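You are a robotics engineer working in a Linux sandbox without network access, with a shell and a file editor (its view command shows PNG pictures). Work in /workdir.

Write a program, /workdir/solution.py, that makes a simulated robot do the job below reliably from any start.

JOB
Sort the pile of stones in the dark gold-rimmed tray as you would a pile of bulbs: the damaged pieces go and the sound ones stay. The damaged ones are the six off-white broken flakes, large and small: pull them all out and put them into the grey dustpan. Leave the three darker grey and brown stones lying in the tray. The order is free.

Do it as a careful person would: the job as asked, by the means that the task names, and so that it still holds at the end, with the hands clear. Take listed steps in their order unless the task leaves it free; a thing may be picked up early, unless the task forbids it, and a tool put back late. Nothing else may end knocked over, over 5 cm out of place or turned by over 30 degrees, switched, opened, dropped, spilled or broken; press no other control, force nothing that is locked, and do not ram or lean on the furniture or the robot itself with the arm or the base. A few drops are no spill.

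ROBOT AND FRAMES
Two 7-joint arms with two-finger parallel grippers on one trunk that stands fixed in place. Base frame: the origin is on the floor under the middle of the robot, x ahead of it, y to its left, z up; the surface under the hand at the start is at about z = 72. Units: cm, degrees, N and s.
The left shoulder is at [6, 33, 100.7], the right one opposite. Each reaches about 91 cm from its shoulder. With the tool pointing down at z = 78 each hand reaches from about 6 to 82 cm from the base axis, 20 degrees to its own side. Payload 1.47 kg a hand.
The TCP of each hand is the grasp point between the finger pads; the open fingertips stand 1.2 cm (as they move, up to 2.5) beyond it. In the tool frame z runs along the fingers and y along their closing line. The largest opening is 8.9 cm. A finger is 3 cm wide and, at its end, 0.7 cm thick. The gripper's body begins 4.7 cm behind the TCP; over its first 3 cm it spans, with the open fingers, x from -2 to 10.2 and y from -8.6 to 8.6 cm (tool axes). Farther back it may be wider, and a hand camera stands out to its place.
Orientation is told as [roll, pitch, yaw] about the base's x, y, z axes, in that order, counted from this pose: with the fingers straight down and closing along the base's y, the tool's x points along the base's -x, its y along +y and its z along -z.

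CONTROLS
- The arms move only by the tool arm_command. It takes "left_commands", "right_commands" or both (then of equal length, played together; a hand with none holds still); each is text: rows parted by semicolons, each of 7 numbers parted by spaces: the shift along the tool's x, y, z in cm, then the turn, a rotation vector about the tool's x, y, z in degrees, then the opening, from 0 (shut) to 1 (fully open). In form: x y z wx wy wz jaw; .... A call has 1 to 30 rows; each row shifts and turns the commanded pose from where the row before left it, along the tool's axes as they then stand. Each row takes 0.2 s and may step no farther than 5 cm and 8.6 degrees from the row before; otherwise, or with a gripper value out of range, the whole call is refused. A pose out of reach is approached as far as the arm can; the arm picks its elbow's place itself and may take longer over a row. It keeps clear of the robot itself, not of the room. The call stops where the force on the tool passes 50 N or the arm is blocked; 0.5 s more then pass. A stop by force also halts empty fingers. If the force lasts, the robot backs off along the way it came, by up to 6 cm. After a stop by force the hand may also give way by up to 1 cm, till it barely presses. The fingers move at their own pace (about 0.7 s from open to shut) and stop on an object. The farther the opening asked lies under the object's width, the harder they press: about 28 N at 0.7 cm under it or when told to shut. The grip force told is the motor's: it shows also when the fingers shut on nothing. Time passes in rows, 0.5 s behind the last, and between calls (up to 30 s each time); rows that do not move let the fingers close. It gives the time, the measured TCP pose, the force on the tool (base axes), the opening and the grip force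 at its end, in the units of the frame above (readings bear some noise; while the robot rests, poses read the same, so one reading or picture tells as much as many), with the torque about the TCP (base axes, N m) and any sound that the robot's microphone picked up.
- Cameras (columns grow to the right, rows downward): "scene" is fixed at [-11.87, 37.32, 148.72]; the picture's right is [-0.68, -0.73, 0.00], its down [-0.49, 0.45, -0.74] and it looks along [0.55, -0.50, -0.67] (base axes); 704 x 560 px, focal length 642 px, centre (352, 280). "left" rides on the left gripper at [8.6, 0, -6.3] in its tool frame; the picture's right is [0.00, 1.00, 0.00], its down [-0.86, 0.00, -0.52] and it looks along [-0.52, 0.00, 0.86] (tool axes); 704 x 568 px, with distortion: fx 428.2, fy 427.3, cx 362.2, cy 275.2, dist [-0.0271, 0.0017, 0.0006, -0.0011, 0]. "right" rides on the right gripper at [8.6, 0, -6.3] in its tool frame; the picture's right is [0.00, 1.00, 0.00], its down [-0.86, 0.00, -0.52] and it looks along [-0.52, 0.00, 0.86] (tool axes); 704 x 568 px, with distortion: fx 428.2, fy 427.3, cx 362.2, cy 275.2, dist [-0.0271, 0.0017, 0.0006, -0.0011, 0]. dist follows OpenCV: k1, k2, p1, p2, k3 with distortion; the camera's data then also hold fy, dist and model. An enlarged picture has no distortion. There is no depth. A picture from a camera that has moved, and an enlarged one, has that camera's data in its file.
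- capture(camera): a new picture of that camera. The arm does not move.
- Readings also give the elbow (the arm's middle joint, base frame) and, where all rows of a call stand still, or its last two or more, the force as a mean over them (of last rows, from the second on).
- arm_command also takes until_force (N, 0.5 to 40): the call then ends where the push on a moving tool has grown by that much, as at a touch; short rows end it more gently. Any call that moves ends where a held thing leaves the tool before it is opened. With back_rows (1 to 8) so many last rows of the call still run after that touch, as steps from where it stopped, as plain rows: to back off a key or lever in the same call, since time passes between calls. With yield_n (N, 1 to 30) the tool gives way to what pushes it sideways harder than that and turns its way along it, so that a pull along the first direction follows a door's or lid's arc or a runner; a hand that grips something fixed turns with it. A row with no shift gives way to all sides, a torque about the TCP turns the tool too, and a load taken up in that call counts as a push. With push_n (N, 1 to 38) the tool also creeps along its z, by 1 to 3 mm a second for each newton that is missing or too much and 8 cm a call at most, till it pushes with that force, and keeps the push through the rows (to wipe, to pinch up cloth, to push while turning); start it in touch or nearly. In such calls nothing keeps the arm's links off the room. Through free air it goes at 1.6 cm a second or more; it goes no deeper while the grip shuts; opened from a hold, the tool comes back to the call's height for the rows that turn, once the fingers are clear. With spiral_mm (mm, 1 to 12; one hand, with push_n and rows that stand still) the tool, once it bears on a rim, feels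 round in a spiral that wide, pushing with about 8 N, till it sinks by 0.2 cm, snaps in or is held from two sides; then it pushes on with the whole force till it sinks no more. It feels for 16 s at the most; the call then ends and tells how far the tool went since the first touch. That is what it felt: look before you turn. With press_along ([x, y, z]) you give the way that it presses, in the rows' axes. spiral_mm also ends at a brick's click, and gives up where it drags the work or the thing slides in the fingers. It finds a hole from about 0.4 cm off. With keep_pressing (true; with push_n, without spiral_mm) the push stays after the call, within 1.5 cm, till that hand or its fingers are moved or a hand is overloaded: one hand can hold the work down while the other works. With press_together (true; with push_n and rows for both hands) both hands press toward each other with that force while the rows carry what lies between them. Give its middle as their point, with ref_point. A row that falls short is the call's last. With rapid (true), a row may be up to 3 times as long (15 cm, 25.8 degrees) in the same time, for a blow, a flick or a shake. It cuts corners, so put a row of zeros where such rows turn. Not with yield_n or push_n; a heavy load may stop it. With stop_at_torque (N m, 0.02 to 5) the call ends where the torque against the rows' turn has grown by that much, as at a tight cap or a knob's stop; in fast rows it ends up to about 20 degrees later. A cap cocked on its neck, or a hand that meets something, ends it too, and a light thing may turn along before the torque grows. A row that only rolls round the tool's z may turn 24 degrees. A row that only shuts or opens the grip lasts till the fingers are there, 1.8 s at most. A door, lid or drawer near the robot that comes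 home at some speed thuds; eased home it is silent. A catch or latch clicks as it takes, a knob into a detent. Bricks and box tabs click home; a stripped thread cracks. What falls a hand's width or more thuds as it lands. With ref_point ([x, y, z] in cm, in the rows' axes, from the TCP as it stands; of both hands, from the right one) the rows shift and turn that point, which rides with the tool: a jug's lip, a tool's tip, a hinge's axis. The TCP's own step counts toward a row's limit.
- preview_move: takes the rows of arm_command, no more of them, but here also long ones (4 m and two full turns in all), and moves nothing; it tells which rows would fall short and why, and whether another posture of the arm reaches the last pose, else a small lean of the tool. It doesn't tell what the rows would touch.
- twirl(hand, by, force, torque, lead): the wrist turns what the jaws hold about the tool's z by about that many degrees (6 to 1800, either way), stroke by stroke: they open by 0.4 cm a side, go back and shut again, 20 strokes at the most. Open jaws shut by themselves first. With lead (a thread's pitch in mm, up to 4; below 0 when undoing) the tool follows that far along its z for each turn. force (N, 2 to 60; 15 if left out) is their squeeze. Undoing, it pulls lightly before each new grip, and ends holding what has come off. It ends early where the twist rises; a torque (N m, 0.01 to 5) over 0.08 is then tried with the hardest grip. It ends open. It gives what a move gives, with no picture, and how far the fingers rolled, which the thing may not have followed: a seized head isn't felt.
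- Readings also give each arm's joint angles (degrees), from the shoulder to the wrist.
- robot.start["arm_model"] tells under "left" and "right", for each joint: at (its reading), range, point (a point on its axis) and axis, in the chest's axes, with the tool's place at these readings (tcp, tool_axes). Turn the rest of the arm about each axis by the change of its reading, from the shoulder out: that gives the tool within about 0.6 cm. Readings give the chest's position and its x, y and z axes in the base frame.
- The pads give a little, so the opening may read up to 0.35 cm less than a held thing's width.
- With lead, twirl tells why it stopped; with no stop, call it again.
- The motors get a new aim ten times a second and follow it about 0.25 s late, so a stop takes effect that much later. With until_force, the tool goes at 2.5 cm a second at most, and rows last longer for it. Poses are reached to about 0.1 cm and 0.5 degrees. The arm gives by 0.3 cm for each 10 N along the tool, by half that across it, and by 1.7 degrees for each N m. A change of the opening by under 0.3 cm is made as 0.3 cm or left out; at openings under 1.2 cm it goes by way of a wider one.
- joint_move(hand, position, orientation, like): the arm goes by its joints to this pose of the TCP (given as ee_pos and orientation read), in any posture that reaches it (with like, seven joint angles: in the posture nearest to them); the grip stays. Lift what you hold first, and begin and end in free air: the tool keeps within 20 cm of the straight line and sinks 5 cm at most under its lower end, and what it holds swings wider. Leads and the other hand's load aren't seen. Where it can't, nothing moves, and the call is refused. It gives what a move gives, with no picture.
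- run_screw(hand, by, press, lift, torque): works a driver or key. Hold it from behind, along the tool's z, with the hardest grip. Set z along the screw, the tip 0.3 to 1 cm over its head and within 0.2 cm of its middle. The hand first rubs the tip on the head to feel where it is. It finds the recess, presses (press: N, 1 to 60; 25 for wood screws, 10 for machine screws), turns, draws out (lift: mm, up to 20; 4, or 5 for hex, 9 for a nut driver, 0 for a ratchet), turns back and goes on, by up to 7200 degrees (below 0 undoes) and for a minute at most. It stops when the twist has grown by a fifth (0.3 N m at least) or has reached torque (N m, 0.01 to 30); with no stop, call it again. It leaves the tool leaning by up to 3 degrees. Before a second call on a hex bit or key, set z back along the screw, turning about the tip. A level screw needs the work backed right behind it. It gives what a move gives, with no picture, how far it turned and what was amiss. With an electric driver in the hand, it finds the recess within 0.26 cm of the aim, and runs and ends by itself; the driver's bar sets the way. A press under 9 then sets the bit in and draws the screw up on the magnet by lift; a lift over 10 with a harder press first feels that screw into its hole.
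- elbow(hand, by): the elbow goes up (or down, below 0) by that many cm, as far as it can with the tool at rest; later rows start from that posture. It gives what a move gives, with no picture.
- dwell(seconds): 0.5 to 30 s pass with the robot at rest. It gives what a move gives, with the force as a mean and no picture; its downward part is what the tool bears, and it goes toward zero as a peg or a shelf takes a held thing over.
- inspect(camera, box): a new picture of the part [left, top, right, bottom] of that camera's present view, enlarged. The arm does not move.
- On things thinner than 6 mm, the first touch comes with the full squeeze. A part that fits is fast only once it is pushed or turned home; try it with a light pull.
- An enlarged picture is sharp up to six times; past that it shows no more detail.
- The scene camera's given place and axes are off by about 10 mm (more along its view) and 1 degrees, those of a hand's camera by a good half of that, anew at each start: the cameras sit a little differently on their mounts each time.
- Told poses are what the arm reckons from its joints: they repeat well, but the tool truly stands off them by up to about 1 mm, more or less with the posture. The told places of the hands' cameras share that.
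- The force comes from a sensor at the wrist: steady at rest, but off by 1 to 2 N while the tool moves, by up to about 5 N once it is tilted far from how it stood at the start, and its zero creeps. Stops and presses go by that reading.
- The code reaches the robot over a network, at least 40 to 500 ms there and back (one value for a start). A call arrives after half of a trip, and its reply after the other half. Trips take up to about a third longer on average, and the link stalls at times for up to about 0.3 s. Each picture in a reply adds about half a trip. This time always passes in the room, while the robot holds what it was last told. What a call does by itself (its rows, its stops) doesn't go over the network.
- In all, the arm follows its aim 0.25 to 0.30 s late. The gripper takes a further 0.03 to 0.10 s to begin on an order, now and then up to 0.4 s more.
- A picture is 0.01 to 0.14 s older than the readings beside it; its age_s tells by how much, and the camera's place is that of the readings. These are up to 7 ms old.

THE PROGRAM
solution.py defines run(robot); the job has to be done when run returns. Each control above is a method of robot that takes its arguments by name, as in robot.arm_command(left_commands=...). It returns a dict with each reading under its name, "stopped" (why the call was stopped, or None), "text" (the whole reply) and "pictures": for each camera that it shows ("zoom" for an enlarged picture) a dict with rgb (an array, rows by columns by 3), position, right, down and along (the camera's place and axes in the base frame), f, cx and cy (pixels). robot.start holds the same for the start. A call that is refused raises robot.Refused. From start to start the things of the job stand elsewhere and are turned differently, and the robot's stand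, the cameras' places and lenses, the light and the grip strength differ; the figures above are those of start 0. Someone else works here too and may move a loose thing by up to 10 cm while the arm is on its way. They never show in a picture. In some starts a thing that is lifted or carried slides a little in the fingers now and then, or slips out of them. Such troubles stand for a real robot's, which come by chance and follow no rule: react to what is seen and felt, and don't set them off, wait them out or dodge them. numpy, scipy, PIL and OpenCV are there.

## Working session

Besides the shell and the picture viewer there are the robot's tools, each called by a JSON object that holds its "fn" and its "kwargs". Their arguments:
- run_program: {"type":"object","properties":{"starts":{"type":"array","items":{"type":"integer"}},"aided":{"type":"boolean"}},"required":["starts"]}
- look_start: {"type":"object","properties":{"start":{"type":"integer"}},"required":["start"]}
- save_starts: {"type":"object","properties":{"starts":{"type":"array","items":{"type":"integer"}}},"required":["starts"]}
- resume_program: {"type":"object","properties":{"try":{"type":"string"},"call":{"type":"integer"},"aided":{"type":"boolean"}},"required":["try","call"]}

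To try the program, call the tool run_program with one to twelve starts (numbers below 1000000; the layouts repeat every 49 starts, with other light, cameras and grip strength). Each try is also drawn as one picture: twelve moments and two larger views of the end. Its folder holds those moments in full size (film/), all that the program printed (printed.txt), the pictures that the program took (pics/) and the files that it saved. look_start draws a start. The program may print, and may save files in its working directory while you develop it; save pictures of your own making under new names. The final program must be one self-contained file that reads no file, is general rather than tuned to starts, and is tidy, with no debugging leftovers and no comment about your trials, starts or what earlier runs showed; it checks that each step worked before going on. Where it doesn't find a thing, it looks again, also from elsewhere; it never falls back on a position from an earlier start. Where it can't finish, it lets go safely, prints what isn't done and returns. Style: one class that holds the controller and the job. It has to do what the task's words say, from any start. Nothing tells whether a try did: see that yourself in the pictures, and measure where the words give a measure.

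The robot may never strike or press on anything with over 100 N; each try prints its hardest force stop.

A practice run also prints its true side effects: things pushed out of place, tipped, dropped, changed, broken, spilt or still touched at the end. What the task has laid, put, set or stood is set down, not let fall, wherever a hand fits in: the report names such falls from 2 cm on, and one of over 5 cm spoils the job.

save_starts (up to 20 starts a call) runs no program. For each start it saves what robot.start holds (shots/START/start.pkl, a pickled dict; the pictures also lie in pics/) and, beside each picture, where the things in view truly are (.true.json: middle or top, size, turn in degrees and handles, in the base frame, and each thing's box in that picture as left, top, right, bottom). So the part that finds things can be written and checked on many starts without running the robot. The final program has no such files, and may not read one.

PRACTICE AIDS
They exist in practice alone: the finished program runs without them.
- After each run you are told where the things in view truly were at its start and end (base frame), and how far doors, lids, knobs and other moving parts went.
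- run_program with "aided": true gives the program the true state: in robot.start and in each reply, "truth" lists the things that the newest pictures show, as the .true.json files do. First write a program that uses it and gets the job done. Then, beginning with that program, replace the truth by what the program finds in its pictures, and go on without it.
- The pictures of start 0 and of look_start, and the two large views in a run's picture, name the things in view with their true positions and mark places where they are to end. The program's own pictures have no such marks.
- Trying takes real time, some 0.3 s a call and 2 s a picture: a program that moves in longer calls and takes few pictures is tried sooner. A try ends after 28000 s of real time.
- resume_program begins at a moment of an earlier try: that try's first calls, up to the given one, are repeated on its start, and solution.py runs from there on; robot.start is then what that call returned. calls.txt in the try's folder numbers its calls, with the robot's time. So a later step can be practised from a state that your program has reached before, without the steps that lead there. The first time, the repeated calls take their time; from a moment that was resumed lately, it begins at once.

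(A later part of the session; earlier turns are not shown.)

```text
closed 0.0 11.4 [0.0, -0.4, 0.0] [55.21, 3.55, 77.11] None
go [55.21  3.55 86.11] -> [55.23, 3.57, 86.11] [-0.1, 0.2, -111.0] F [-0.1, -0.1, -0.1] gap 0.0 11.2 q [45.8, 33.9, -11.8, 88.5, 8.0, 58.3, -37.2] t 173.8 None [] 2.0s
=== FLAKE (4.5, 2.5, 1.2) 2
go [55.3  3.5 85. ] -> [55.28, 3.52, 84.99] [-0.1, 0.0, -164.7] F [-0.8, 0.1, -0.2] gap 4.12 0.0 q [52.2, 35.9, -20.1, 88.7, 13.9, 57.7, 12.9] t 176.1 None [] 3.1s
go [55.3   3.5  78.84] -> [55.28, 3.44, 78.82] [0.0, -0.3, -111.0] F [-0.3, -0.4, 0.1] gap 4.12 0.1 q [44.4, 40.1, -9.8, 90.8, 8.1, 50.0, -37.3] t 178.5 None [] 2.2s
go [55.3   3.5  75.84] -> [55.29, 3.6, 76.94] [0.0, -0.3, -111.1] F [-0.7, 0.8, 0.4] gap 4.12 0.0 q [44.1, 42.2, -9.3, 90.6, 8.2, 48.1, -37.2] t 181.4 stopped in row 10 (right hand): the force on the tool changed by as much as was asked; the commanded pose now lies on the row's line, as far along as the tool got [] 2.4s
go [55.29  3.6  77.13] -> [55.32, 3.55, 77.16] [0.3, 0.1, -111.1] F [-0.1, 0.3, -0.3] gap 4.12 0.1 q [44.2, 41.6, -9.3, 91.4, 8.2, 47.5, -37.2] t 182.4 None [] 1.0s
closed 0.0 11.0 [0.0, -0.1, -0.1] [55.33, 3.51, 77.15] None
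go [55.33  3.51 86.15] -> [55.28, 3.51, 86.17] [0.3, 0.2, -110.6] F [-0.1, 0.2, -0.1] gap 0.0 10.6 q [44.1, 33.6, -9.5, 88.7, 6.0, 58.0, -36.4] t 186.2 None [] 2.4s
cap  1.8s

start 3: the program ran to its end; ended at 172 s after 93 calls; force stops 0; side effects: none; picture: runs/005_start3/film.png
truly, at the start (base frame, cm): plaster chip middle [54.1, 9.1, 74.3], turned -99.0 degrees; dustpan middle [53.0, -26.2, 75.2], turned 15.0 degrees; plaster chip middle [53.1, 15.9, 75.2], turned -90.0 degrees; plaster chip middle [45.0, 12.4, 75.5], turned -93.0 degrees; plaster chip middle [43.1, 22.2, 74.2], turned 0.0 degrees; plaster chip middle [36.1, 14.8, 73.7], turned -90.0 degrees; plaster chip middle [40.4, 5.0, 74.0], turned -30.0 degrees; stone middle [45.2, 14.9, 74.1], turned 0.0 degrees; plain tray middle [45.0, 13.0, 74.1], turned -90.0 degrees; stone middle [44.8, 10.5, 73.9], turned 0.0 degrees; brick chip middle [52.4, 13.9, 74.0], turned -90.0 degrees
truly, at the end (base frame, cm): plaster chip middle [55.5, 8.6, 74.0], turned -124.0 degrees; dustpan middle [53.0, -26.2, 75.2], turned 15.0 degrees; plaster chip middle [62.6, -30.7, 72.9], turned -174.0 degrees; plaster chip middle [56.6, -25.4, 73.1], turned -156.0 degrees; plaster chip middle [44.0, 20.8, 74.1], turned 21.0 degrees; plaster chip middle [34.9, 14.6, 73.8], turned -107.0 degrees; plaster chip middle [59.0, -18.0, 73.2], turned -72.0 degrees; brick chip middle [52.5, 13.9, 74.0], turned -91.0 degrees; stone middle [44.8, 10.5, 73.9], turned 0.0 degrees; stone middle [45.1, 13.8, 74.1], turned -7.0 degrees; plain tray middle [45.0, 13.0, 74.1], turned -90.0 degrees; work stool middle [88.2, 27.2, 89.7], turned -62.0 degrees; denim rag middle [86.6, 21.1, 107.4], its own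 corners [[69.4, 25.3, 107.5], [83.3, 5.6, 106.8], [102.4, 18.6, 107.4], [92.2, 39.0, 107.5]], 100% lying open; knotted plastic bag middle [33.4, 64.5, 74.0]; plain tray middle [62.2, 68.7, 95.2], turned 36.0 degrees; plain tray middle [62.5, 69.4, 96.3], turned -72.0 degrees
('plaster chip', (4.5, 2.5, 1.2)) [  54.5    9.    74.3 -114.    22. ] [  55.5    8.6   74.  -124.    11. ]
closed 0.0 16.8 [-0.5, 0.0, 0.0] [54.52, 9.06, 77.3] None
go [54.52  9.06 86.3 ] -> [54.49, 8.97, 86.26] [-0.1, 0.2, -112.9] F [-0.3, -0.3, -0.4] gap 0.0 16.7 q [29.8, 40.2, 15.5, 78.5, -11.0, 62.7, -20.2] t 150.9 None [] 2.1s
=== FLAKE (4.5, 2.5, 1.2) 1
go [55.5  8.6 85. ] -> [55.51, 8.67, 84.98] [0.1, 0.0, -164.9] F [-0.7, -0.4, -0.2] gap 4.08 0.0 q [36.2, 41.5, 5.6, 77.1, -4.3, 61.7, 27.4] t 153.0 None [] 1.9s
go [55.5   8.6  78.84] -> [55.53, 8.59, 78.98] [0.1, -0.1, -124.2] F [-0.4, -0.3, -0.1] gap 4.08 0.1 q [31.0, 46.8, 12.6, 79.2, -11.4, 55.3, -9.5] t 154.9 None [] 2.4s
go [55.5   8.6  75.84] -> [55.46, 8.55, 77.14] [-0.1, 0.1, -124.0] F [-1.0, 0.0, 0.2] gap 4.08 0.1 q [30.9, 48.2, 12.5, 80.1, -11.5, 52.8, -9.6] t 157.4 stopped in row 9 (right hand): the force on the tool changed by as much as was asked; the commanded pose now lies on the row's line, as far along as the tool got [] 2.4s
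go [55.46  8.55 77.33] -> [55.45, 8.54, 77.35] [-0.1, 0.1, -124.1] F [-0.3, -0.3, -0.2] gap 4.08 0.1 q [30.9, 48.0, 12.6, 80.1, -11.5, 53.0, -9.6] t 158.2 None [] 1.0s
closed 0.0 18.0 [-0.3, -0.3, -0.3] [55.45, 8.53, 77.35] None
go [55.45  8.53 86.35] -> [55.49, 8.6, 86.31] [0.1, -0.2, -124.1] F [-1.0, -0.1, -0.3] gap 0.0 17.9 q [30.7, 41.4, 13.7, 76.0, -10.1, 63.9, -10.4] t 161.6 None [] 1.5s
=== FLAKE (4.5, 2.5, 1.2) 2
go [55.5  8.6 85. ] -> [55.57, 8.52, 85.05] [-0.3, 0.0, -164.9] F [-0.4, -0.1, -0.2] gap 4.12 0.0 q [35.4, 41.2, 6.3, 77.5, -4.4, 61.3, 27.2] t 163.4 None [] 2.2s
go [55.5   8.6  78.84] -> [55.51, 8.66, 78.84] [0.1, -0.4, -123.5] F [-0.2, -0.1, -0.2] gap 4.12 0.1 q [30.8, 47.3, 13.1, 78.8, -11.9, 55.7, -9.8] t 165.3 None [] 1.7s
go [55.5   8.6  75.84] -> [55.41, 8.6, 77.08] [-0.1, 0.0, -124.2] F [-1.2, -0.2, 0.1] gap 4.12 0.1 q [30.8, 48.4, 12.9, 79.8, -12.0, 53.1, -9.2] t 167.6 stopped in row 8 (right hand): the force on the tool changed by as much as was asked; the commanded pose now lies on the row's line, as far along as the tool got [] 2.2s
go [55.41  8.6  77.27] -> [55.45, 8.58, 77.33] [0.2, 0.0, -123.9] F [-0.8, -0.1, -0.4] gap 4.12 0.1 q [30.8, 48.1, 12.8, 80.1, -12.2, 53.1, -9.3] t 168.5 None [] 0.8s
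closed 0.0 16.3 [-0.3, -0.3, -0.2] [55.41, 8.58, 77.27] None
go [55.41  8.58 86.27] -> [55.43, 8.61, 86.27] [0.2, 0.0, -124.0] F [-0.7, 0.2, -0.2] gap 0.0 15.9 q [30.4, 41.1, 14.1, 76.6, -10.5, 63.4, -10.2] t 171.8 None [] 1.5s
cap  2.1s

start 4: the program ran to its end; ended at 172 s after 88 calls; force stops 0; side effects: none; picture: runs/005_start4/film.png
truly, at the start (base frame, cm): plaster chip middle [54.1, 9.1, 74.3], turned -99.0 degrees; dustpan middle [35.7, -28.2, 75.2], turned 43.0 degrees; plaster chip middle [53.1, 15.9, 75.2], turned -90.0 degrees; plaster chip middle [45.0, 12.4, 75.5], turned -93.0 degrees; plaster chip middle [43.1, 22.2, 74.2], turned 0.0 degrees; plaster chip middle [36.1, 14.8, 73.7], turned -90.0 degrees; plaster chip middle [40.4, 5.0, 74.0], turned -30.0 degrees; stone middle [45.2, 14.9, 74.1], turned 0.0 degrees; brick chip middle [52.4, 13.9, 74.0], turned -90.0 degrees; plain tray middle [45.0, 13.0, 74.1], turned -90.0 degrees; stone middle [44.8, 10.5, 73.9], turned 0.0 degrees; plain tray middle [62.2, 68.7, 95.2], turned 36.0 degrees; plain tray middle [62.0, 68.5, 94.1], turned -90.0 degrees; plain tray middle [61.7, 68.3, 93.0], turned 36.0 degrees; plain tray middle [61.7, 68.0, 91.8], turned 72.0 degrees; plain tray middle [62.5, 69.4, 96.3], turned -72.0 degrees
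truly, at the end (base frame, cm): plaster chip middle [55.5, 8.6, 74.0], turned -117.0 degrees; dustpan middle [35.7, -28.2, 75.2], turned 43.0 degrees; plaster chip middle [46.0, -27.6, 72.9], turned -146.0 degrees; plaster chip middle [38.2, -26.0, 73.1], turned -129.0 degrees; plaster chip middle [40.9, -32.4, 73.3], turned 41.0 degrees; plaster chip middle [31.2, -23.5, 72.9], turned -141.0 degrees; plaster chip middle [37.0, -18.1, 73.2], turned -45.0 degrees; brick chip middle [52.7, 13.9, 74.1], turned -92.0 degrees; stone middle [44.8, 10.5, 73.9], turned 0.0 degrees; stone middle [45.3, 14.8, 74.1], turned 0.0 degrees; plain tray middle [45.0, 13.0, 74.1], turned -90.0 degrees; work stool middle [88.2, 27.2, 89.7], turned -62.0 degrees; knotted plastic bag middle [33.4, 64.5, 74.0]; plain tray middle [62.2, 68.7, 95.2], turned 36.0 degrees; plain tray middle [62.5, 69.4, 96.3], turned -72.0 degrees; plain tray middle [62.0, 68.5, 94.1], turned -90.0 degrees
losed 0.0 17.0 [0.0, 0.1, -0.1] [54.48, 8.91, 77.42] None
go [54.48  8.91 86.42] -> [54.46, 8.9, 86.39] [-0.2, 0.2, -107.7] F [-0.1, -0.1, -0.1] gap 0.0 16.8 q [12.9, 46.6, 41.6, 77.5, -31.2, 67.5, -14.9] t 149.1 None [] 2.2s
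=== FLAKE (4.5, 2.5, 1.2) 1
go [55.1  8.7 85. ] -> [55.05, 8.72, 85.09] [0.1, 0.0, -165.3] F [0.1, -0.2, -0.2] gap 4.12 0.1 q [18.9, 44.9, 31.4, 77.4, -24.2, 64.3, 38.6] t 151.4 None [] 1.8s
go [55.1   8.7  79.14] -> [55.15, 8.64, 79.18] [0.3, 0.0, -105.0] F [0.1, -0.1, 0.3] gap 4.12 0.0 q [14.0, 52.4, 38.3, 79.2, -34.8, 60.1, -16.2] t 153.7 None [] 2.1s
go [55.1   8.7  76.14] -> [55.05, 8.67, 77.13] [0.3, 0.0, -105.0] F [0.3, 0.1, 0.4] gap 4.12 0.1 q [13.5, 54.8, 39.0, 79.4, -37.2, 58.7, -15.0] t 156.5 stopped in row 11 (right hand): the force on the tool changed by as much as was asked; the commanded pose now lies on the row's line, as far along as the tool got [] 2.8s
go [55.05  8.67 77.32] -> [55.04, 8.69, 77.3] [-0.5, -0.1, -105.0] F [-0.1, -0.2, -0.1] gap 4.12 0.1 q [13.4, 55.0, 39.3, 78.7, -36.6, 59.6, -15.6] t 157.4 None [] 0.9s
   MOVED ('plaster chip', (4.5, 2.5, 1.2)) [  55.1    8.7   74.3 -106.    15. ] [  55.5    8.6   74.  -117.    10. ]
closed 0.0 15.4 [-0.2, -0.1, -0.2] [55.06, 8.69, 77.32] None
go [55.06  8.69 86.32] -> [55.02, 8.72, 86.31] [-0.2, 0.2, -104.9] F [0.0, 0.2, -0.5] gap 0.0 15.5 q [12.6, 47.6, 42.1, 76.2, -32.0, 68.2, -18.1] t 160.8 None [] 1.6s
=== FLAKE (4.5, 2.5, 1.2) 2
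go [55.5  8.6 85. ] -> [55.47, 8.59, 85.05] [0.1, 0.2, -164.9] F [0.0, 0.1, 0.2] gap 4.08 0.1 q [18.5, 45.5, 31.8, 76.8, -24.8, 64.5, 38.1] t 163.1 None [] 1.8s
go [55.5   8.6  78.84] -> [55.51, 8.57, 78.89] [0.2, -0.1, -117.1] F [-0.2, -0.2, -0.2] gap 4.08 0.1 q [15.0, 52.7, 36.8, 78.2, -33.7, 60.0, -5.2] t 165.0 None [] 2.0s
go [55.5   8.6  75.84] -> [55.49, 8.56, 77.08] [-0.2, 0.1, -117.2] F [-0.8, 0.4, 0.3] gap 4.04 0.1 q [15.1, 54.3, 36.1, 78.6, -34.0, 58.1, -5.1] t 167.6 stopped in row 10 (right hand): the force on the tool changed by as much as was asked; the commanded pose now lies on the row's line, as far along as the tool got [] 2.0s
go [55.49  8.56 77.27] -> [55.5, 8.52, 77.28] [0.2, -0.1, -116.7] F [-0.3, 0.0, 0.2] gap 4.08 0.0 q [15.3, 54.0, 36.0, 78.5, -34.2, 58.4, -5.3] t 168.5 None [] 0.9s
closed 0.0 18.9 [0.0, 0.1, 0.1] [55.49, 8.54, 77.29] None
go [55.49  8.54 86.29] -> [55.49, 8.53, 86.31] [-0.1, 0.3, -117.2] F [0.1, 0.2, -0.3] gap 0.0 18.5 q [14.3, 46.7, 38.7, 75.9, -29.4, 67.3, -7.5] t 171.9 None [] 1.5s
cap  2.0s

start 5: the program ran to its end; ended at 191 s after 96 calls; force stops 0; side effects: none; picture: runs/005_start5/film.png
truly, at the start (base frame, cm): plaster chip middle [59.1, 9.1, 74.3], turned -99.0 degrees; dustpan middle [54.6, -25.3, 75.2], turned -43.0 degrees; plaster chip middle [58.1, 15.9, 75.2], turned -90.0 degrees; plaster chip middle [50.0, 12.4, 75.5], turned -93.0 degrees; plaster chip middle [48.1, 22.2, 74.2], turned 0.0 degrees; plaster chip middle [41.1, 14.8, 73.7], turned -90.0 degrees; plaster chip middle [45.4, 5.0, 74.0], turned -30.0 degrees; stone middle [50.2, 14.9, 74.1], turned 0.0 degrees; plain tray middle [50.0, 13.0, 74.1], turned -90.0 degrees; stone middle [49.8, 10.5, 73.9], turned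 0.0 degrees; brick chip middle [57.4, 13.9, 74.0], turned -90.0 degrees
truly, at the end (base frame, cm): plaster chip middle [60.8, 8.8, 74.0], turned -101.0 degrees; dustpan middle [54.6, -25.3, 75.2], turned -43.0 degrees; plaster chip middle [56.0, -35.7, 72.9], turned 129.0 degrees; plaster chip middle [57.0, -27.8, 73.1], turned 146.0 degrees; plaster chip middle [49.3, 20.2, 74.1], turned 45.0 degrees; plaster chip middle [59.1, -20.5, 72.9], turned 136.0 degrees; plaster chip middle [64.9, -26.0, 73.2], turned -134.0 degrees; brick chip middle [57.8, 13.9, 74.1], turned -89.0 degrees; stone middle [49.8, 10.5, 73.9], turned 0.0 degrees; stone middle [50.2, 14.2, 74.1], turned -2.0 degrees; plain tray middle [50.0, 13.0, 74.1], turned -90.0 degrees; work stool middle [93.2, 27.2, 89.7], turned -62.0 degrees; denim rag middle [91.6, 21.1, 107.4], its own corners [[74.4, 25.3, 107.5], [88.3, 5.6, 106.8], [107.4, 18.6, 107.4], [97.2, 39.0, 107.5]], 100% lying open; knotted plastic bag middle [38.4, 64.5, 74.0]; half engraved tray middle [94.5, 28.2, 109.6], turned -90.0 degrees
75  9.1  86.4 ] -> [59.74, 9.07, 86.26] [-0.2, 0.2, -108.0] F [-0.1, 0.6, -0.5] gap 0.0 16.2 q [36.5, 49.9, 2.5, 60.4, -1.7, 69.7, -33.2] t 165.6 None [] 2.8s
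=== FLAKE (4.5, 2.5, 1.2) 1
go [60.4  8.8 85. ] -> [60.43, 8.77, 85.11] [0.0, 0.2, -165.0] F [0.2, 0.4, 0.6] gap 4.09 0.0 q [41.4, 51.6, -6.9, 59.6, 5.7, 68.9, 20.0] t 167.9 None [] 2.0s
go [60.4   8.8  79.14] -> [60.37, 8.84, 79.26] [0.1, 0.0, -108.9] F [0.0, 0.6, 0.2] gap 4.09 0.1 q [35.5, 55.3, 3.5, 62.6, -3.4, 62.1, -32.0] t 171.1 None [] 2.2s
go [60.4   8.8  76.14] -> [60.37, 8.84, 77.06] [0.0, 0.0, -108.9] F [0.2, 0.7, 0.6] gap 4.09 0.1 q [35.5, 57.3, 3.6, 62.8, -3.5, 60.0, -31.9] t 173.9 stopped in row 11 (right hand): the force on the tool changed by as much as was asked; the commanded pose now lies on the row's line, as far along as the tool got [] 2.4s
go [60.37  8.84 77.25] -> [60.39, 8.81, 77.14] [0.1, 0.0, -108.9] F [0.0, 0.4, 0.2] gap 4.09 0.0 q [35.5, 57.2, 3.6, 62.8, -3.5, 60.1, -31.9] t 175.6 None [] 2.6s
   MOVED ('plaster chip', (4.5, 2.5, 1.2)) [  60.4    8.8   74.3 -109.    16. ] [  60.8    8.8   74.  -101.    11. ]
closed 0.0 18.7 [0.0, 0.4, 0.5] [60.37, 8.8, 77.11] stopped in row 2 (right hand): the held thing left the tool; the commanded pose is now the measured one
go [60.37  8.8  86.11] -> [60.35, 8.84, 86.08] [0.0, 0.0, -108.9] F [-0.4, 0.5, -0.1] gap 0.0 19.1 q [35.4, 51.3, 4.1, 58.4, -3.5, 70.4, -32.0] t 178.8 None [] 1.8s
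=== FLAKE (4.5, 2.5, 1.2) 2
go [60.8  8.8 85. ] -> [60.82, 8.85, 85.05] [-0.1, 0.0, -165.3] F [0.1, 0.5, 0.0] gap 4.03 0.1 q [40.0, 52.9, -5.0, 57.2, 4.4, 70.0, 20.7] t 181.1 None [] 1.7s
go [60.8   8.8  78.84] -> [60.77, 8.73, 78.84] [0.1, -0.1, -100.6] F [0.0, 0.8, 0.2] gap 4.03 0.0 q [33.7, 56.6, 6.5, 61.1, -6.3, 62.6, -39.2] t 183.6 None [] 2.0s
go [60.8   8.8  75.84] -> [60.77, 8.78, 77.37] [0.1, -0.2, -101.2] F [-0.3, 1.0, 0.4] gap 4.0 0.2 q [33.8, 58.1, 6.4, 60.9, -6.4, 61.4, -38.6] t 186.0 stopped in row 9 (right hand): the force on the tool changed by as much as was asked; the commanded pose now lies on the row's line, as far along as the tool got [] 2.6s
go [60.77  8.78 77.56] -> [60.79, 8.79, 77.57] [-0.3, 0.1, -100.7] F [0.0, 0.4, -0.1] gap 4.03 0.1 q [33.4, 58.0, 6.8, 60.8, -6.1, 61.7, -39.4] t 186.9 None [] 0.8s
closed 0.0 20.4 [0.2, 0.4, -0.1] [60.8, 8.79, 77.58] None
go [60.8   8.79 86.58] -> [60.77, 8.74, 86.5] [0.2, 0.0, -101.2] F [0.1, 0.3, -0.1] gap 0.0 20.9 q [33.6, 51.9, 7.1, 56.8, -6.0, 71.5, -38.9] t 190.4 None [] 1.6s
cap  1.9s

start 6: the program ran to its end; ended at 156 s after 88 calls; force stops 0; side effects: none; picture: runs/005_start6/film.png
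truly, at the start (base frame, cm): plaster chip middle [59.1, 4.1, 74.3], turned -99.0 degrees; dustpan middle [58.5, -33.6, 75.2], turned 177.0 degrees; plaster chip middle [58.1, 10.9, 75.2], turned -90.0 degrees; plaster chip middle [50.0, 7.4, 75.5], turned -93.0 degrees; plaster chip middle [48.1, 17.2, 74.2], turned 0.0 degrees; plaster chip middle [41.1, 9.8, 73.7], turned -90.0 degrees; plaster chip middle [45.4, 0.0, 74.0], turned -30.0 degrees; stone middle [50.2, 9.9, 74.1], turned 0.0 degrees; stone middle [49.8, 5.5, 73.9], turned 0.0 degrees; plain tray middle [50.0, 8.0, 74.1], turned -90.0 degrees; brick chip middle [57.4, 8.9, 74.0], turned -90.0 degrees
truly, at the end (base frame, cm): plaster chip middle [60.4, 3.6, 74.0], turned -119.0 degrees; dustpan middle [58.5, -33.6, 75.2], turned 177.0 degrees; plaster chip middle [50.8, -26.9, 72.9], turned 168.0 degrees; plaster chip middle [55.0, -33.5, 73.1], turned -175.0 degrees; plaster chip middle [49.0, 15.5, 74.1], turned 19.0 degrees; plaster chip middle [58.1, -40.1, 72.9], turned 172.0 degrees; plaster chip middle [50.0, -39.7, 73.2], turned -92.0 degrees; brick chip middle [57.6, 8.9, 74.1], turned -92.0 degrees; stone middle [49.7, 5.2, 73.9], turned -2.0 degrees; stone middle [49.8, 8.6, 74.1], turned -11.0 degrees; plain tray middle [50.0, 8.0, 74.1], turned -90.0 degrees; work stool middle [93.2, 22.2, 89.7], turned -62.0 degrees; denim rag middle [91.6, 16.1, 107.4], its own corners [[74.4, 20.3, 107.5], [88.3, 0.6, 106.8], [107.4, 13.6, 107.4], [97.2, 34.0, 107.5]], 100% lying open; knotted plastic bag middle [38.4, 59.5, 74.0]
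D ('plaster chip', (4.5, 2.5, 1.2)) [  59.5    4.    74.3 -109.    22. ] [  60.4    3.6   74.  -119.     8. ]
closed 0.0 17.3 [0.1, -0.3, -0.6] [59.52, 4.0, 77.36] None
go [59.52  4.   86.36] -> [59.47, 3.93, 86.35] [0.3, 0.0, -109.0] F [0.4, 0.1, -0.4] gap 0.0 17.2 q [51.8, 43.8, -25.5, 75.0, 18.9, 65.2, -46.3] t 134.8 None [] 1.7s
=== FLAKE (4.5, 2.5, 1.2) 1
go [60.4  3.6 85. ] -> [60.42, 3.74, 85.05] [0.2, 0.0, -165.3] F [-0.2, -0.3, -0.4] gap 4.09 0.0 q [56.2, 48.9, -34.8, 72.1, 27.7, 67.2, 5.4] t 137.0 None [] 2.3s
go [60.4   3.6  78.84] -> [60.4, 3.56, 78.77] [0.0, 0.1, -118.6] F [-0.1, 0.0, -0.6] gap 4.09 0.1 q [51.0, 51.0, -25.2, 75.7, 23.1, 58.1, -39.6] t 138.8 None [] 2.4s
go [60.4   3.6  75.84] -> [60.42, 3.55, 76.94] [0.0, 0.1, -119.2] F [-0.6, 0.1, -0.1] gap 4.09 0.1 q [50.6, 52.7, -24.5, 75.9, 23.5, 56.3, -39.1] t 141.4 stopped in row 10 (right hand): the force on the tool changed by as much as was asked; the commanded pose now lies on the row's line, as far along as the tool got [] 2.5s
go [60.42  3.55 77.13] -> [60.42, 3.54, 77.18] [0.0, 0.1, -119.3] F [0.2, -0.3, -0.6] gap 4.09 0.1 q [50.6, 52.4, -24.6, 75.9, 23.4, 56.5, -39.1] t 142.1 None [] 0.9s
closed 0.0 18.3 [-0.1, -0.2, -0.5] [60.41, 3.55, 77.18] None
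go [60.41  3.55 86.18] -> [60.39, 3.5, 86.16] [0.0, -0.2, -119.3] F [0.0, -0.4, -0.5] gap 0.0 17.3 q [50.6, 45.5, -25.7, 72.3, 19.5, 66.6, -36.8] t 145.3 None [] 1.6s
=== FLAKE (4.5, 2.5, 1.2) 2
go [60.4  3.6 85. ] -> [60.42, 3.57, 84.97] [-0.1, -0.2, -164.9] F [0.1, -0.2, -0.5] gap 4.09 0.0 q [55.3, 48.6, -33.6, 72.3, 26.9, 67.1, 5.2] t 147.0 None [] 2.3s
go [60.4   3.6  78.84] -> [60.39, 3.72, 78.88] [-0.1, 0.0, -118.7] F [0.1, 0.0, -0.2] gap 4.09 0.1 q [50.5, 51.1, -24.6, 75.2, 22.4, 58.5, -39.0] t 148.8 None [] 1.5s
go [60.4   3.6  75.84] -> [60.37, 3.6, 76.89] [0.1, -0.1, -119.1] F [-0.9, 0.1, 0.4] gap 4.03 0.0 q [50.3, 52.7, -23.9, 75.8, 22.7, 56.2, -38.7] t 151.5 stopped in row 11 (right hand): the force on the tool changed by as much as was asked; the commanded pose now lies on the row's line, as far along as the tool got [] 2.6s
go [60.37  3.6  77.08] -> [60.5, 3.5, 77.13] [0.1, -0.1, -119.2] F [0.0, -0.3, -0.6] gap 4.09 0.0 q [50.2, 52.5, -24.0, 75.7, 22.6, 56.5, -38.7] t 152.4 None [] 1.1s
closed 0.0 18.5 [-0.1, -0.3, -0.6] [60.49, 3.51, 77.13] None
go [60.49  3.51 86.13] -> [60.39, 3.47, 86.02] [-0.2, 0.2, -119.2] F [0.1, -0.2, -0.8] gap 0.0 18.7 q [50.0, 45.1, -24.8, 72.9, 19.3, 65.9, -37.0] t 155.6 None [] 2.5s
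cap  1.7s

start 7: the program ran to its end; ended at 194 s after 99 calls; force stops 1, the hardest at 50 N; side effects: none; picture: runs/005_start7/film.png
truly, at the start (base frame, cm): plaster chip middle [59.1, 14.1, 74.3], turned -99.0 degrees; dustpan middle [46.6, -22.1, 75.2], turned -88.0 degrees; plaster chip middle [58.1, 20.9, 75.2], turned -90.0 degrees; plaster chip middle [50.0, 17.4, 75.5], turned -93.0 degrees; plaster chip middle [48.1, 27.2, 74.2], turned 0.0 degrees; plaster chip middle [41.1, 19.8, 73.7], turned -90.0 degrees; plaster chip middle [45.4, 10.0, 74.0], turned -30.0 degrees; stone middle [50.2, 19.9, 74.1], turned 0.0 degrees; stone middle [49.8, 15.5, 73.9], turned 0.0 degrees; plain tray middle [50.0, 18.0, 74.1], turned -90.0 degrees; brick chip middle [57.4, 18.9, 74.0], turned -90.0 degrees
truly, at the end (base frame, cm): plaster chip middle [59.9, 13.8, 73.9], turned -108.0 degrees; dustpan middle [46.6, -22.1, 75.2], turned -88.0 degrees; plaster chip middle [40.5, -30.4, 72.9], turned -110.0 degrees; plaster chip middle [46.8, -25.7, 73.1], turned -79.0 degrees; plaster chip middle [48.2, 25.7, 74.1], turned -9.0 degrees; plaster chip middle [53.1, -21.9, 72.9], turned -92.0 degrees; plaster chip middle [53.4, -30.0, 73.2], turned 4.0 degrees; brick chip middle [57.3, 19.1, 74.1], turned -94.0 degrees; stone middle [49.8, 15.5, 73.9], turned 0.0 degrees; plain tray middle [50.0, 18.0, 74.1], turned -90.0 degrees; stone middle [50.2, 19.9, 74.1], turned -1.0 degrees; work stool middle [93.2, 32.2, 89.7], turned -62.0 degrees; knotted plastic bag middle [38.4, 69.5, 74.0]
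o [59.48 13.9  86.3 ] -> [59.45, 13.82, 86.34] [-0.3, 3.3, -108.9] F [-0.1, 0.0, -0.4] gap 0.0 16.6 q [53.1, 59.1, -28.2, 48.9, 27.0, 74.2, -40.1] t 169.7 None [] 2.0s
=== FLAKE (4.5, 2.5, 1.2) 1
lean 3.781848717499093
go [59.68 13.73 85.  ] -> [59.63, 13.72, 84.99] [0.1, 0.3, -165.2] F [0.2, -0.3, -0.1] gap 4.11 0.0 q [53.0, 65.4, -33.5, 40.2, 30.5, 79.8, 16.9] t 172.2 None [] 3.0s
go [59.68 13.73 79.14] -> [59.73, 13.7, 79.11] [-0.3, 3.7, -97.7] F [-0.3, -0.3, 0.3] gap 4.11 0.0 q [51.8, 63.1, -24.2, 52.8, 26.6, 66.0, -52.5] t 174.6 None [] 2.1s
go [59.68 13.73 76.14] -> [59.73, 13.85, 76.95] [-0.3, 3.7, -97.8] F [-0.5, -0.2, 0.1] gap 4.11 0.0 q [51.6, 65.1, -23.5, 52.6, 26.7, 64.0, -52.3] t 177.4 stopped in row 11 (right hand): the force on the tool changed by as much as was asked; the commanded pose now lies on the row's line, as far along as the tool got [] 2.4s
go [59.73 13.85 77.14] -> [59.67, 13.76, 77.14] [0.3, 4.1, -98.3] F [-0.2, 0.0, -0.1] gap 4.11 0.1 q [52.3, 63.7, -23.7, 55.2, 26.8, 62.3, -52.3] t 178.2 None [] 0.8s
   MOVED ('plaster chip', (4.5, 2.5, 1.2)) [ 59.7  13.8  74.3 -97.   11. ] [  59.9   13.8   73.9 -105.    10. ]
closed 0.0 16.1 [-0.3, -0.1, -0.1] [59.7, 13.84, 77.14] None
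go [59.7  13.84 86.14] -> [59.71, 13.81, 86.15] [0.0, 3.5, -97.9] F [0.0, -0.1, 0.1] gap 0.0 15.9 q [50.6, 59.2, -23.7, 47.7, 23.6, 74.0, -50.0] t 181.6 None [] 2.4s
=== FLAKE (4.5, 2.5, 1.2) 2
lean 3.6778096110975254
go [59.86 13.64 85.  ] -> [59.86, 13.68, 84.98] [0.0, 0.4, -165.0] F [-0.1, -0.1, 0.0] gap 4.11 0.1 q [51.6, 65.4, -30.7, 39.2, 28.1, 79.7, 17.5] t 184.2 None [] 1.9s
go [59.86 13.64 78.74] -> [59.79, 13.69, 78.84] [-0.4, 3.8, -105.1] F [-0.2, 0.0, 0.3] gap 4.11 0.0 q [51.6, 62.8, -23.4, 53.7, 25.7, 64.8, -44.8] t 186.5 None [] 1.8s
go [59.86 13.64 75.74] -> [59.91, 13.59, 76.85] [0.0, 3.7, -105.0] F [-0.9, 0.7, 0.5] gap 4.11 0.1 q [51.6, 64.3, -22.9, 54.3, 25.6, 62.4, -45.1] t 189.1 stopped in row 10 (right hand): the force on the tool changed by as much as was asked; the commanded pose now lies on the row's line, as far along as the tool got [] 2.5s
go [59.91 13.59 77.04] -> [59.94, 13.56, 77.1] [0.1, 3.7, -105.0] F [-0.3, 0.1, 0.0] gap 4.11 0.0 q [51.6, 64.0, -23.0, 54.4, 25.5, 62.6, -45.0] t 189.9 None [] 1.2s
closed 0.0 15.5 [-0.3, 0.0, 0.0] [59.93, 13.57, 77.09] None
go [59.93 13.57 86.09] -> [59.93, 13.64, 86.09] [0.1, 3.7, -105.0] F [-0.5, 0.1, 0.0] gap 0.0 15.3 q [50.6, 58.4, -23.1, 49.3, 22.7, 72.6, -43.0] t 193.2 None [] 1.7s
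cap  2.0s

start 9: the program ran to its end; ended at 154 s after 89 calls; force stops 0; side effects: none; picture: runs/005_start9/film.png
truly, at the start (base frame, cm): plaster chip middle [59.1, 9.1, 74.3], turned -99.0 degrees; dustpan middle [45.2, -26.4, 75.2], turned 60.0 degrees; plaster chip middle [58.1, 15.9, 75.2], turned -90.0 degrees; plaster chip middle [50.0, 12.4, 75.5], turned -93.0 degrees; plaster chip middle [48.1, 22.2, 74.2], turned 0.0 degrees; plaster chip middle [41.1, 14.8, 73.7], turned -90.0 degrees; plaster chip middle [45.4, 5.1, 74.0], turned -30.0 degrees; stone middle [50.2, 15.0, 74.1], turned 0.0 degrees; stone middle [49.8, 10.5, 73.9], turned 0.0 degrees; plain tray middle [50.0, 13.0, 74.1], turned -90.0 degrees; brick chip middle [57.4, 13.9, 74.0], turned -90.0 degrees
truly, at the end (base frame, cm): plaster chip middle [60.9, 8.8, 74.0], turned -120.0 degrees; dustpan middle [45.2, -26.4, 75.2], turned 60.0 degrees; plaster chip middle [55.1, -22.8, 72.9], turned -132.0 degrees; plaster chip middle [47.0, -23.3, 73.1], turned -111.0 degrees; plaster chip middle [48.9, 20.9, 74.1], turned 21.0 degrees; plaster chip middle [39.6, -23.2, 72.9], turned -124.0 degrees; plaster chip middle [43.6, -16.3, 73.2], turned -29.0 degrees; brick chip middle [57.6, 13.9, 74.1], turned -90.0 degrees; stone middle [49.8, 10.5, 73.9], turned 0.0 degrees; stone middle [50.4, 14.4, 74.1], turned -1.0 degrees; plain tray middle [50.0, 13.0, 74.1], turned -90.0 degrees; work stool middle [93.2, 27.2, 89.7], turned -62.0 degrees; knotted plastic bag middle [38.4, 64.5, 74.0]
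ster chip', (4.5, 2.5, 1.2)) [  59.9    9.1   74.3 -111.    22. ] [  60.9    8.7   74.  -120.    11. ]
closed 0.0 17.5 [0.0, -0.4, -0.1] [59.92, 9.03, 77.42] None
go [59.92  9.03 86.42] -> [59.86, 9.05, 86.44] [-0.1, 0.1, -111.0] F [-0.1, -0.6, -0.2] gap 0.0 16.9 q [24.4, 52.6, 25.1, 59.3, -20.6, 72.0, -22.1] t 134.1 None [] 1.8s
=== FLAKE (4.5, 2.5, 1.2) 1
go [60.9  8.7 85. ] -> [60.99, 8.68, 84.92] [0.2, 0.1, -165.1] F [0.0, -0.6, 0.1] gap 4.13 0.0 q [29.4, 54.0, 15.0, 56.8, -13.0, 70.6, 27.8] t 136.1 None [] 1.7s
go [60.9   8.7  78.84] -> [60.88, 8.77, 78.88] [0.1, 0.3, -119.9] F [0.0, -0.4, -0.2] gap 4.13 0.1 q [25.3, 58.3, 21.5, 60.9, -20.3, 63.8, -14.0] t 137.9 None [] 2.1s
go [60.9   8.7  75.84] -> [60.81, 8.69, 77.32] [0.1, 0.3, -120.0] F [-0.7, -0.5, 0.6] gap 4.13 0.1 q [25.4, 59.3, 21.1, 61.7, -20.5, 62.0, -13.6] t 140.3 stopped in row 9 (right hand): the force on the tool changed by as much as was asked; the commanded pose now lies on the row's line, as far along as the tool got [] 2.5s
go [60.81  8.69 77.51] -> [60.87, 8.65, 77.49] [-0.3, -0.2, -120.0] F [0.3, -0.5, -0.3] gap 4.13 0.1 q [25.6, 60.0, 21.2, 60.0, -20.2, 63.6, -14.1] t 141.0 None [] 1.0s
closed 0.0 15.6 [0.1, -0.5, 0.0] [60.87, 8.66, 77.5] None
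go [60.87  8.66 86.5 ] -> [60.84, 8.76, 86.51] [0.1, -0.2, -120.0] F [-0.2, -0.1, -0.4] gap 0.0 15.7 q [26.3, 54.1, 21.8, 55.3, -18.5, 73.6, -15.1] t 144.2 None [] 1.7s
=== FLAKE (4.5, 2.5, 1.2) 2
go [60.9  8.7 85. ] -> [60.89, 8.69, 85.01] [-0.1, 0.0, -164.9] F [-0.2, -0.5, -0.4] gap 4.03 0.1 q [29.7, 53.5, 14.1, 57.4, -11.9, 70.3, 27.1] t 146.1 None [] 2.3s
go [60.9   8.7  78.84] -> [60.92, 8.68, 78.85] [0.0, -0.1, -120.0] F [-0.1, -0.4, -0.1] gap 4.03 0.1 q [26.1, 58.6, 20.4, 60.0, -19.3, 64.5, -14.3] t 147.9 None [] 1.4s
go [60.9   8.7  75.84] -> [60.91, 8.68, 77.38] [0.1, -0.1, -120.1] F [-0.8, -0.6, 0.0] gap 4.03 0.0 q [26.2, 59.7, 20.0, 60.4, -19.5, 63.0, -14.1] t 150.2 stopped in row 9 (right hand): the force on the tool changed by as much as was asked; the commanded pose now lies on the row's line, as far along as the tool got [] 2.0s
go [60.91  8.68 77.57] -> [60.88, 8.68, 77.6] [0.0, 0.4, -120.2] F [-0.2, -0.7, 0.0] gap 4.03 0.0 q [25.8, 59.1, 20.2, 61.4, -19.4, 62.2, -14.1] t 151.0 None [] 0.8s
closed 0.0 19.7 [-0.1, -0.5, -0.1] [60.87, 8.68, 77.6] None
go [60.87  8.68 86.6 ] -> [60.93, 8.68, 86.54] [0.1, 0.0, -120.2] F [-0.1, -0.7, -0.6] gap 0.0 19.9 q [26.6, 53.8, 20.9, 55.6, -17.6, 73.2, -15.3] t 154.1 None [] 2.2s
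cap  1.7s

start 10: the program ran to its end; ended at 190 s after 88 calls; force stops 0; side effects: none; picture: runs/005_start10/film.png
truly, at the start (base frame, cm): plaster chip middle [59.1, 9.1, 74.3], turned -99.0 degrees; dustpan middle [52.7, -23.5, 75.2], turned 175.0 degrees; plaster chip middle [58.1, 15.9, 75.2], turned -90.0 degrees; plaster chip middle [50.0, 12.4, 75.5], turned -93.0 degrees; plaster chip middle [48.1, 22.2, 74.2], turned 0.0 degrees; plaster chip middle [41.1, 14.8, 73.7], turned -90.0 degrees; plaster chip middle [45.4, 5.0, 74.0], turned -30.0 degrees; stone middle [50.2, 14.9, 74.1], turned 0.0 degrees; brick chip middle [57.4, 13.9, 74.0], turned -90.0 degrees; plain tray middle [50.0, 13.0, 74.1], turned -90.0 degrees; stone middle [49.8, 10.5, 73.9], turned 0.0 degrees; plain tray middle [67.2, 68.7, 95.2], turned 36.0 degrees; plain tray middle [67.0, 68.5, 94.1], turned -90.0 degrees; plain tray middle [66.7, 68.3, 93.0], turned 36.0 degrees; plain tray middle [66.7, 68.0, 91.8], turned 72.0 degrees; plain tray middle [67.5, 69.4, 96.3], turned -72.0 degrees
truly, at the end (base frame, cm): plaster chip middle [60.5, 8.8, 74.0], turned -110.0 degrees; dustpan middle [52.7, -23.5, 75.2], turned 175.0 degrees; plaster chip middle [45.3, -16.5, 72.9], turned 168.0 degrees; plaster chip middle [49.2, -23.2, 73.1], turned -176.0 degrees; plaster chip middle [49.0, 20.2, 74.1], turned 45.0 degrees; plaster chip middle [52.0, -30.0, 72.9], turned 171.0 degrees; plaster chip middle [44.0, -29.4, 73.2], turned -93.0 degrees; brick chip middle [57.6, 14.0, 74.1], turned -91.0 degrees; stone middle [49.8, 10.5, 73.9], turned 0.0 degrees; stone middle [50.3, 14.4, 74.1], turned -1.0 degrees; plain tray middle [50.0, 13.0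, 74.1], turned -90.0 degrees; work stool middle [93.2, 27.2, 89.7], turned -62.0 degrees; denim rag middle [91.6, 21.1, 107.4], its own corners [[74.4, 25.3, 107.5], [88.3, 5.6, 106.8], [107.4, 18.6, 107.4], [97.2, 39.0, 107.5]], 100% lying open; knotted plastic bag middle [38.4, 64.5, 74.0]
osed 0.0 16.7 [0.8, -0.2, 0.0] [59.52, 9.0, 77.36] None
go [59.52  9.   86.36] -> [59.54, 9.0, 86.24] [0.0, 0.0, -107.8] F [1.0, -0.1, -0.5] gap 0.0 16.3 q [24.6, 51.9, 24.6, 60.6, -20.2, 71.3, -25.1] t 162.1 None [] 1.9s
=== FLAKE (4.5, 2.5, 1.2) 1
go [60.3  8.9 85. ] -> [60.28, 8.93, 85.11] [0.4, 0.0, -164.9] F [0.2, -0.3, -0.2] gap 4.12 0.0 q [30.3, 52.7, 14.0, 58.6, -12.2, 70.2, 28.0] t 164.7 None [] 2.4s
go [60.3   8.9  79.04] -> [60.33, 8.96, 79.07] [0.1, 0.1, -108.9] F [0.6, -0.2, 0.0] gap 4.12 0.0 q [25.1, 57.7, 22.3, 62.0, -21.0, 63.8, -24.1] t 167.1 None [] 1.5s
go [60.3   8.9  76.04] -> [60.32, 8.86, 76.97] [0.0, 0.1, -109.0] F [1.0, -0.4, 0.5] gap 4.12 0.1 q [25.2, 59.3, 21.8, 62.6, -21.2, 61.6, -23.8] t 170.1 stopped in row 11 (right hand): the force on the tool changed by as much as was asked; the commanded pose now lies on the row's line, as far along as the tool got [] 2.2s
go [60.32  8.86 77.16] -> [60.27, 8.93, 77.21] [0.1, 0.1, -109.0] F [0.6, -0.2, 0.0] gap 4.12 0.1 q [25.2, 59.0, 21.8, 62.6, -21.2, 61.8, -23.8] t 171.3 None [] 1.2s
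   MOVED ('plaster chip', (4.5, 2.5, 1.2)) [  60.3    8.9   74.2 -110.    14. ] [  60.5    8.8   74.  -110.    11. ]
closed 0.0 16.2 [0.8, -0.1, -0.1] [60.28, 8.93, 77.18] None
go [60.28  8.93 86.18] -> [60.23, 8.9, 86.17] [0.0, 0.1, -109.0] F [0.5, -0.2, 0.0] gap 0.0 15.2 q [25.5, 53.0, 22.9, 58.3, -19.1, 71.9, -25.1] t 175.1 None [] 1.9s
=== FLAKE (4.5, 2.5, 1.2) 2
go [60.5  8.8 85. ] -> [60.63, 8.71, 84.99] [-0.1, 0.0, -165.3] F [0.3, -0.2, 0.2] gap 4.12 0.0 q [30.4, 52.8, 12.9, 58.4, -10.9, 69.8, 27.4] t 177.7 None [] 2.0s
go [60.5   8.8  78.84] -> [60.46, 8.9, 78.82] [-0.1, 0.0, -109.7] F [0.3, -0.4, 0.2] gap 4.12 0.0 q [25.7, 58.0, 21.1, 61.5, -19.9, 63.8, -23.9] t 180.1 None [] 1.9s
go [60.5   8.8  75.84] -> [60.46, 8.76, 76.98] [-0.1, -0.1, -109.9] F [-0.4, 0.2, 0.5] gap 4.12 0.0 q [25.8, 59.3, 20.7, 62.0, -20.1, 61.9, -23.6] t 182.9 stopped in row 10 (right hand): the force on the tool changed by as much as was asked; the commanded pose now lies on the row's line, as far along as the tool got [] 2.5s
go [60.46  8.76 77.17] -> [60.43, 8.77, 77.12] [0.1, 0.4, -109.9] F [0.6, -0.1, -0.2] gap 4.12 0.0 q [25.5, 58.7, 20.8, 63.1, -20.1, 61.0, -23.5] t 184.9 None [] 2.6s
closed 0.0 15.9 [0.7, -0.3, -0.2] [60.45, 8.71, 77.13] None
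go [60.45  8.71 86.13] -> [60.45, 8.77, 86.11] [-0.1, -0.2, -110.4] F [0.3, -0.6, -0.6] gap 0.0 15.5 q [26.2, 53.4, 21.6, 57.1, -18.1, 72.6, -24.5] t 189.5 None [] 1.9s
cap  1.9s

start 11: the program ran to its end; ended at 189 s after 96 calls; force stops 0; side effects: none; picture: runs/005_start11/film.png
truly, at the start (base frame, cm): plaster chip middle [59.1, 14.1, 74.3], turned -99.0 degrees; dustpan middle [59.2, -29.0, 75.2], turned 177.0 degrees; plaster chip middle [58.1, 20.9, 75.2], turned -90.0 degrees; plaster chip middle [50.0, 17.4, 75.5], turned -93.0 degrees; plaster chip middle [48.1, 27.2, 74.2], turned 0.0 degrees; plaster chip middle [41.1, 19.8, 73.7], turned -90.0 degrees; plaster chip middle [45.4, 10.1, 74.0], turned -30.0 degrees; stone middle [50.2, 20.0, 74.1], turned 0.0 degrees; stone middle [49.8, 15.5, 73.9], turned 0.0 degrees; plain tray middle [50.0, 18.0, 74.1], turned -90.0 degrees; brick chip middle [57.4, 18.9, 74.0], turned -90.0 degrees
truly, at the end (base frame, cm): plaster chip middle [60.3, 14.1, 73.9], turned -110.0 degrees; dustpan middle [59.2, -29.0, 75.2], turned 177.0 degrees; plaster chip middle [51.6, -22.2, 72.9], turned 166.0 degrees; plaster chip middle [55.8, -28.9, 73.1], turned -175.0 degrees; plaster chip middle [49.6, 25.2, 74.1], turned 4.0 degrees; plaster chip middle [52.3, -19.7, 73.0], turned -159.0 degrees; plaster chip middle [50.7, -35.1, 73.2], turned -92.0 degrees; brick chip middle [57.4, 19.1, 74.1], turned -92.0 degrees; stone middle [49.8, 15.5, 73.9], turned 0.0 degrees; stone middle [50.3, 19.6, 74.1], turned -3.0 degrees; plain tray middle [50.0, 18.0, 74.1], turned -90.0 degrees; work stool middle [93.2, 32.2, 89.7], turned -62.0 degrees; denim rag middle [91.6, 26.1, 107.4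], its own corners [[74.4, 30.3, 107.5], [88.3, 10.6, 106.8], [107.4, 23.6, 107.4], [97.2, 44.1, 107.5]], 100% lying open; knotted plastic bag middle [38.4, 69.5, 74.0]
3.94, 77.26] None
go [59.74 13.94 86.26] -> [59.65, 14.01, 86.29] [0.2, 3.7, -109.0] F [0.3, 0.3, 0.4] gap 0.0 14.5 q [32.4, 57.4, 18.0, 49.7, -14.3, 71.3, -24.8] t 165.4 None [] 1.7s
=== FLAKE (4.5, 2.5, 1.2) 1
lean 4.7125740637627915
go [59.97 13.79 85.  ] -> [60.04, 13.74, 84.95] [-0.2, 0.1, -164.9] F [0.2, -0.2, 0.4] gap 4.03 0.1 q [38.1, 64.5, 8.1, 36.9, -7.4, 78.8, 27.9] t 167.9 None [] 2.2s
go [59.97 13.79 79.13] -> [59.95, 13.82, 79.17] [0.2, 4.5, -97.0] F [-0.1, 0.3, 0.0] gap 4.03 0.2 q [30.4, 61.8, 19.6, 54.3, -16.0, 62.8, -36.6] t 170.3 None [] 2.0s
go [59.97 13.79 76.13] -> [59.97, 13.82, 76.85] [-0.2, 4.8, -97.2] F [-0.7, 0.6, 1.0] gap 4.0 0.0 q [30.2, 63.8, 19.4, 54.6, -15.9, 60.5, -36.6] t 173.4 stopped in row 12 (right hand): the force on the tool changed by as much as was asked; the commanded pose now lies on the row's line, as far along as the tool got [] 3.5s
go [59.97 13.82 77.04] -> [60.04, 13.78, 77.07] [-0.2, 4.9, -96.8] F [0.1, 0.0, 0.4] gap 4.03 0.0 q [30.1, 63.7, 19.5, 54.4, -15.9, 60.8, -37.2] t 174.4 None [] 0.9s
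   MOVED ('plaster chip', (4.5, 2.5, 1.2)) [ 60.   14.1  74.3 -96.   11. ] [  60.3   14.1   73.9 -110.    11. ]
closed 0.0 17.4 [0.2, 0.1, 0.8] [60.04, 13.79, 77.08] None
go [60.04 13.79 86.08] -> [59.96, 13.81, 85.98] [0.2, 4.6, -96.7] F [0.1, 0.1, 0.1] gap 0.0 17.0 q [30.8, 57.8, 20.1, 50.0, -14.8, 70.7, -37.4] t 177.6 None [] 1.6s
=== FLAKE (4.5, 2.5, 1.2) 2
lean 4.746706202207857
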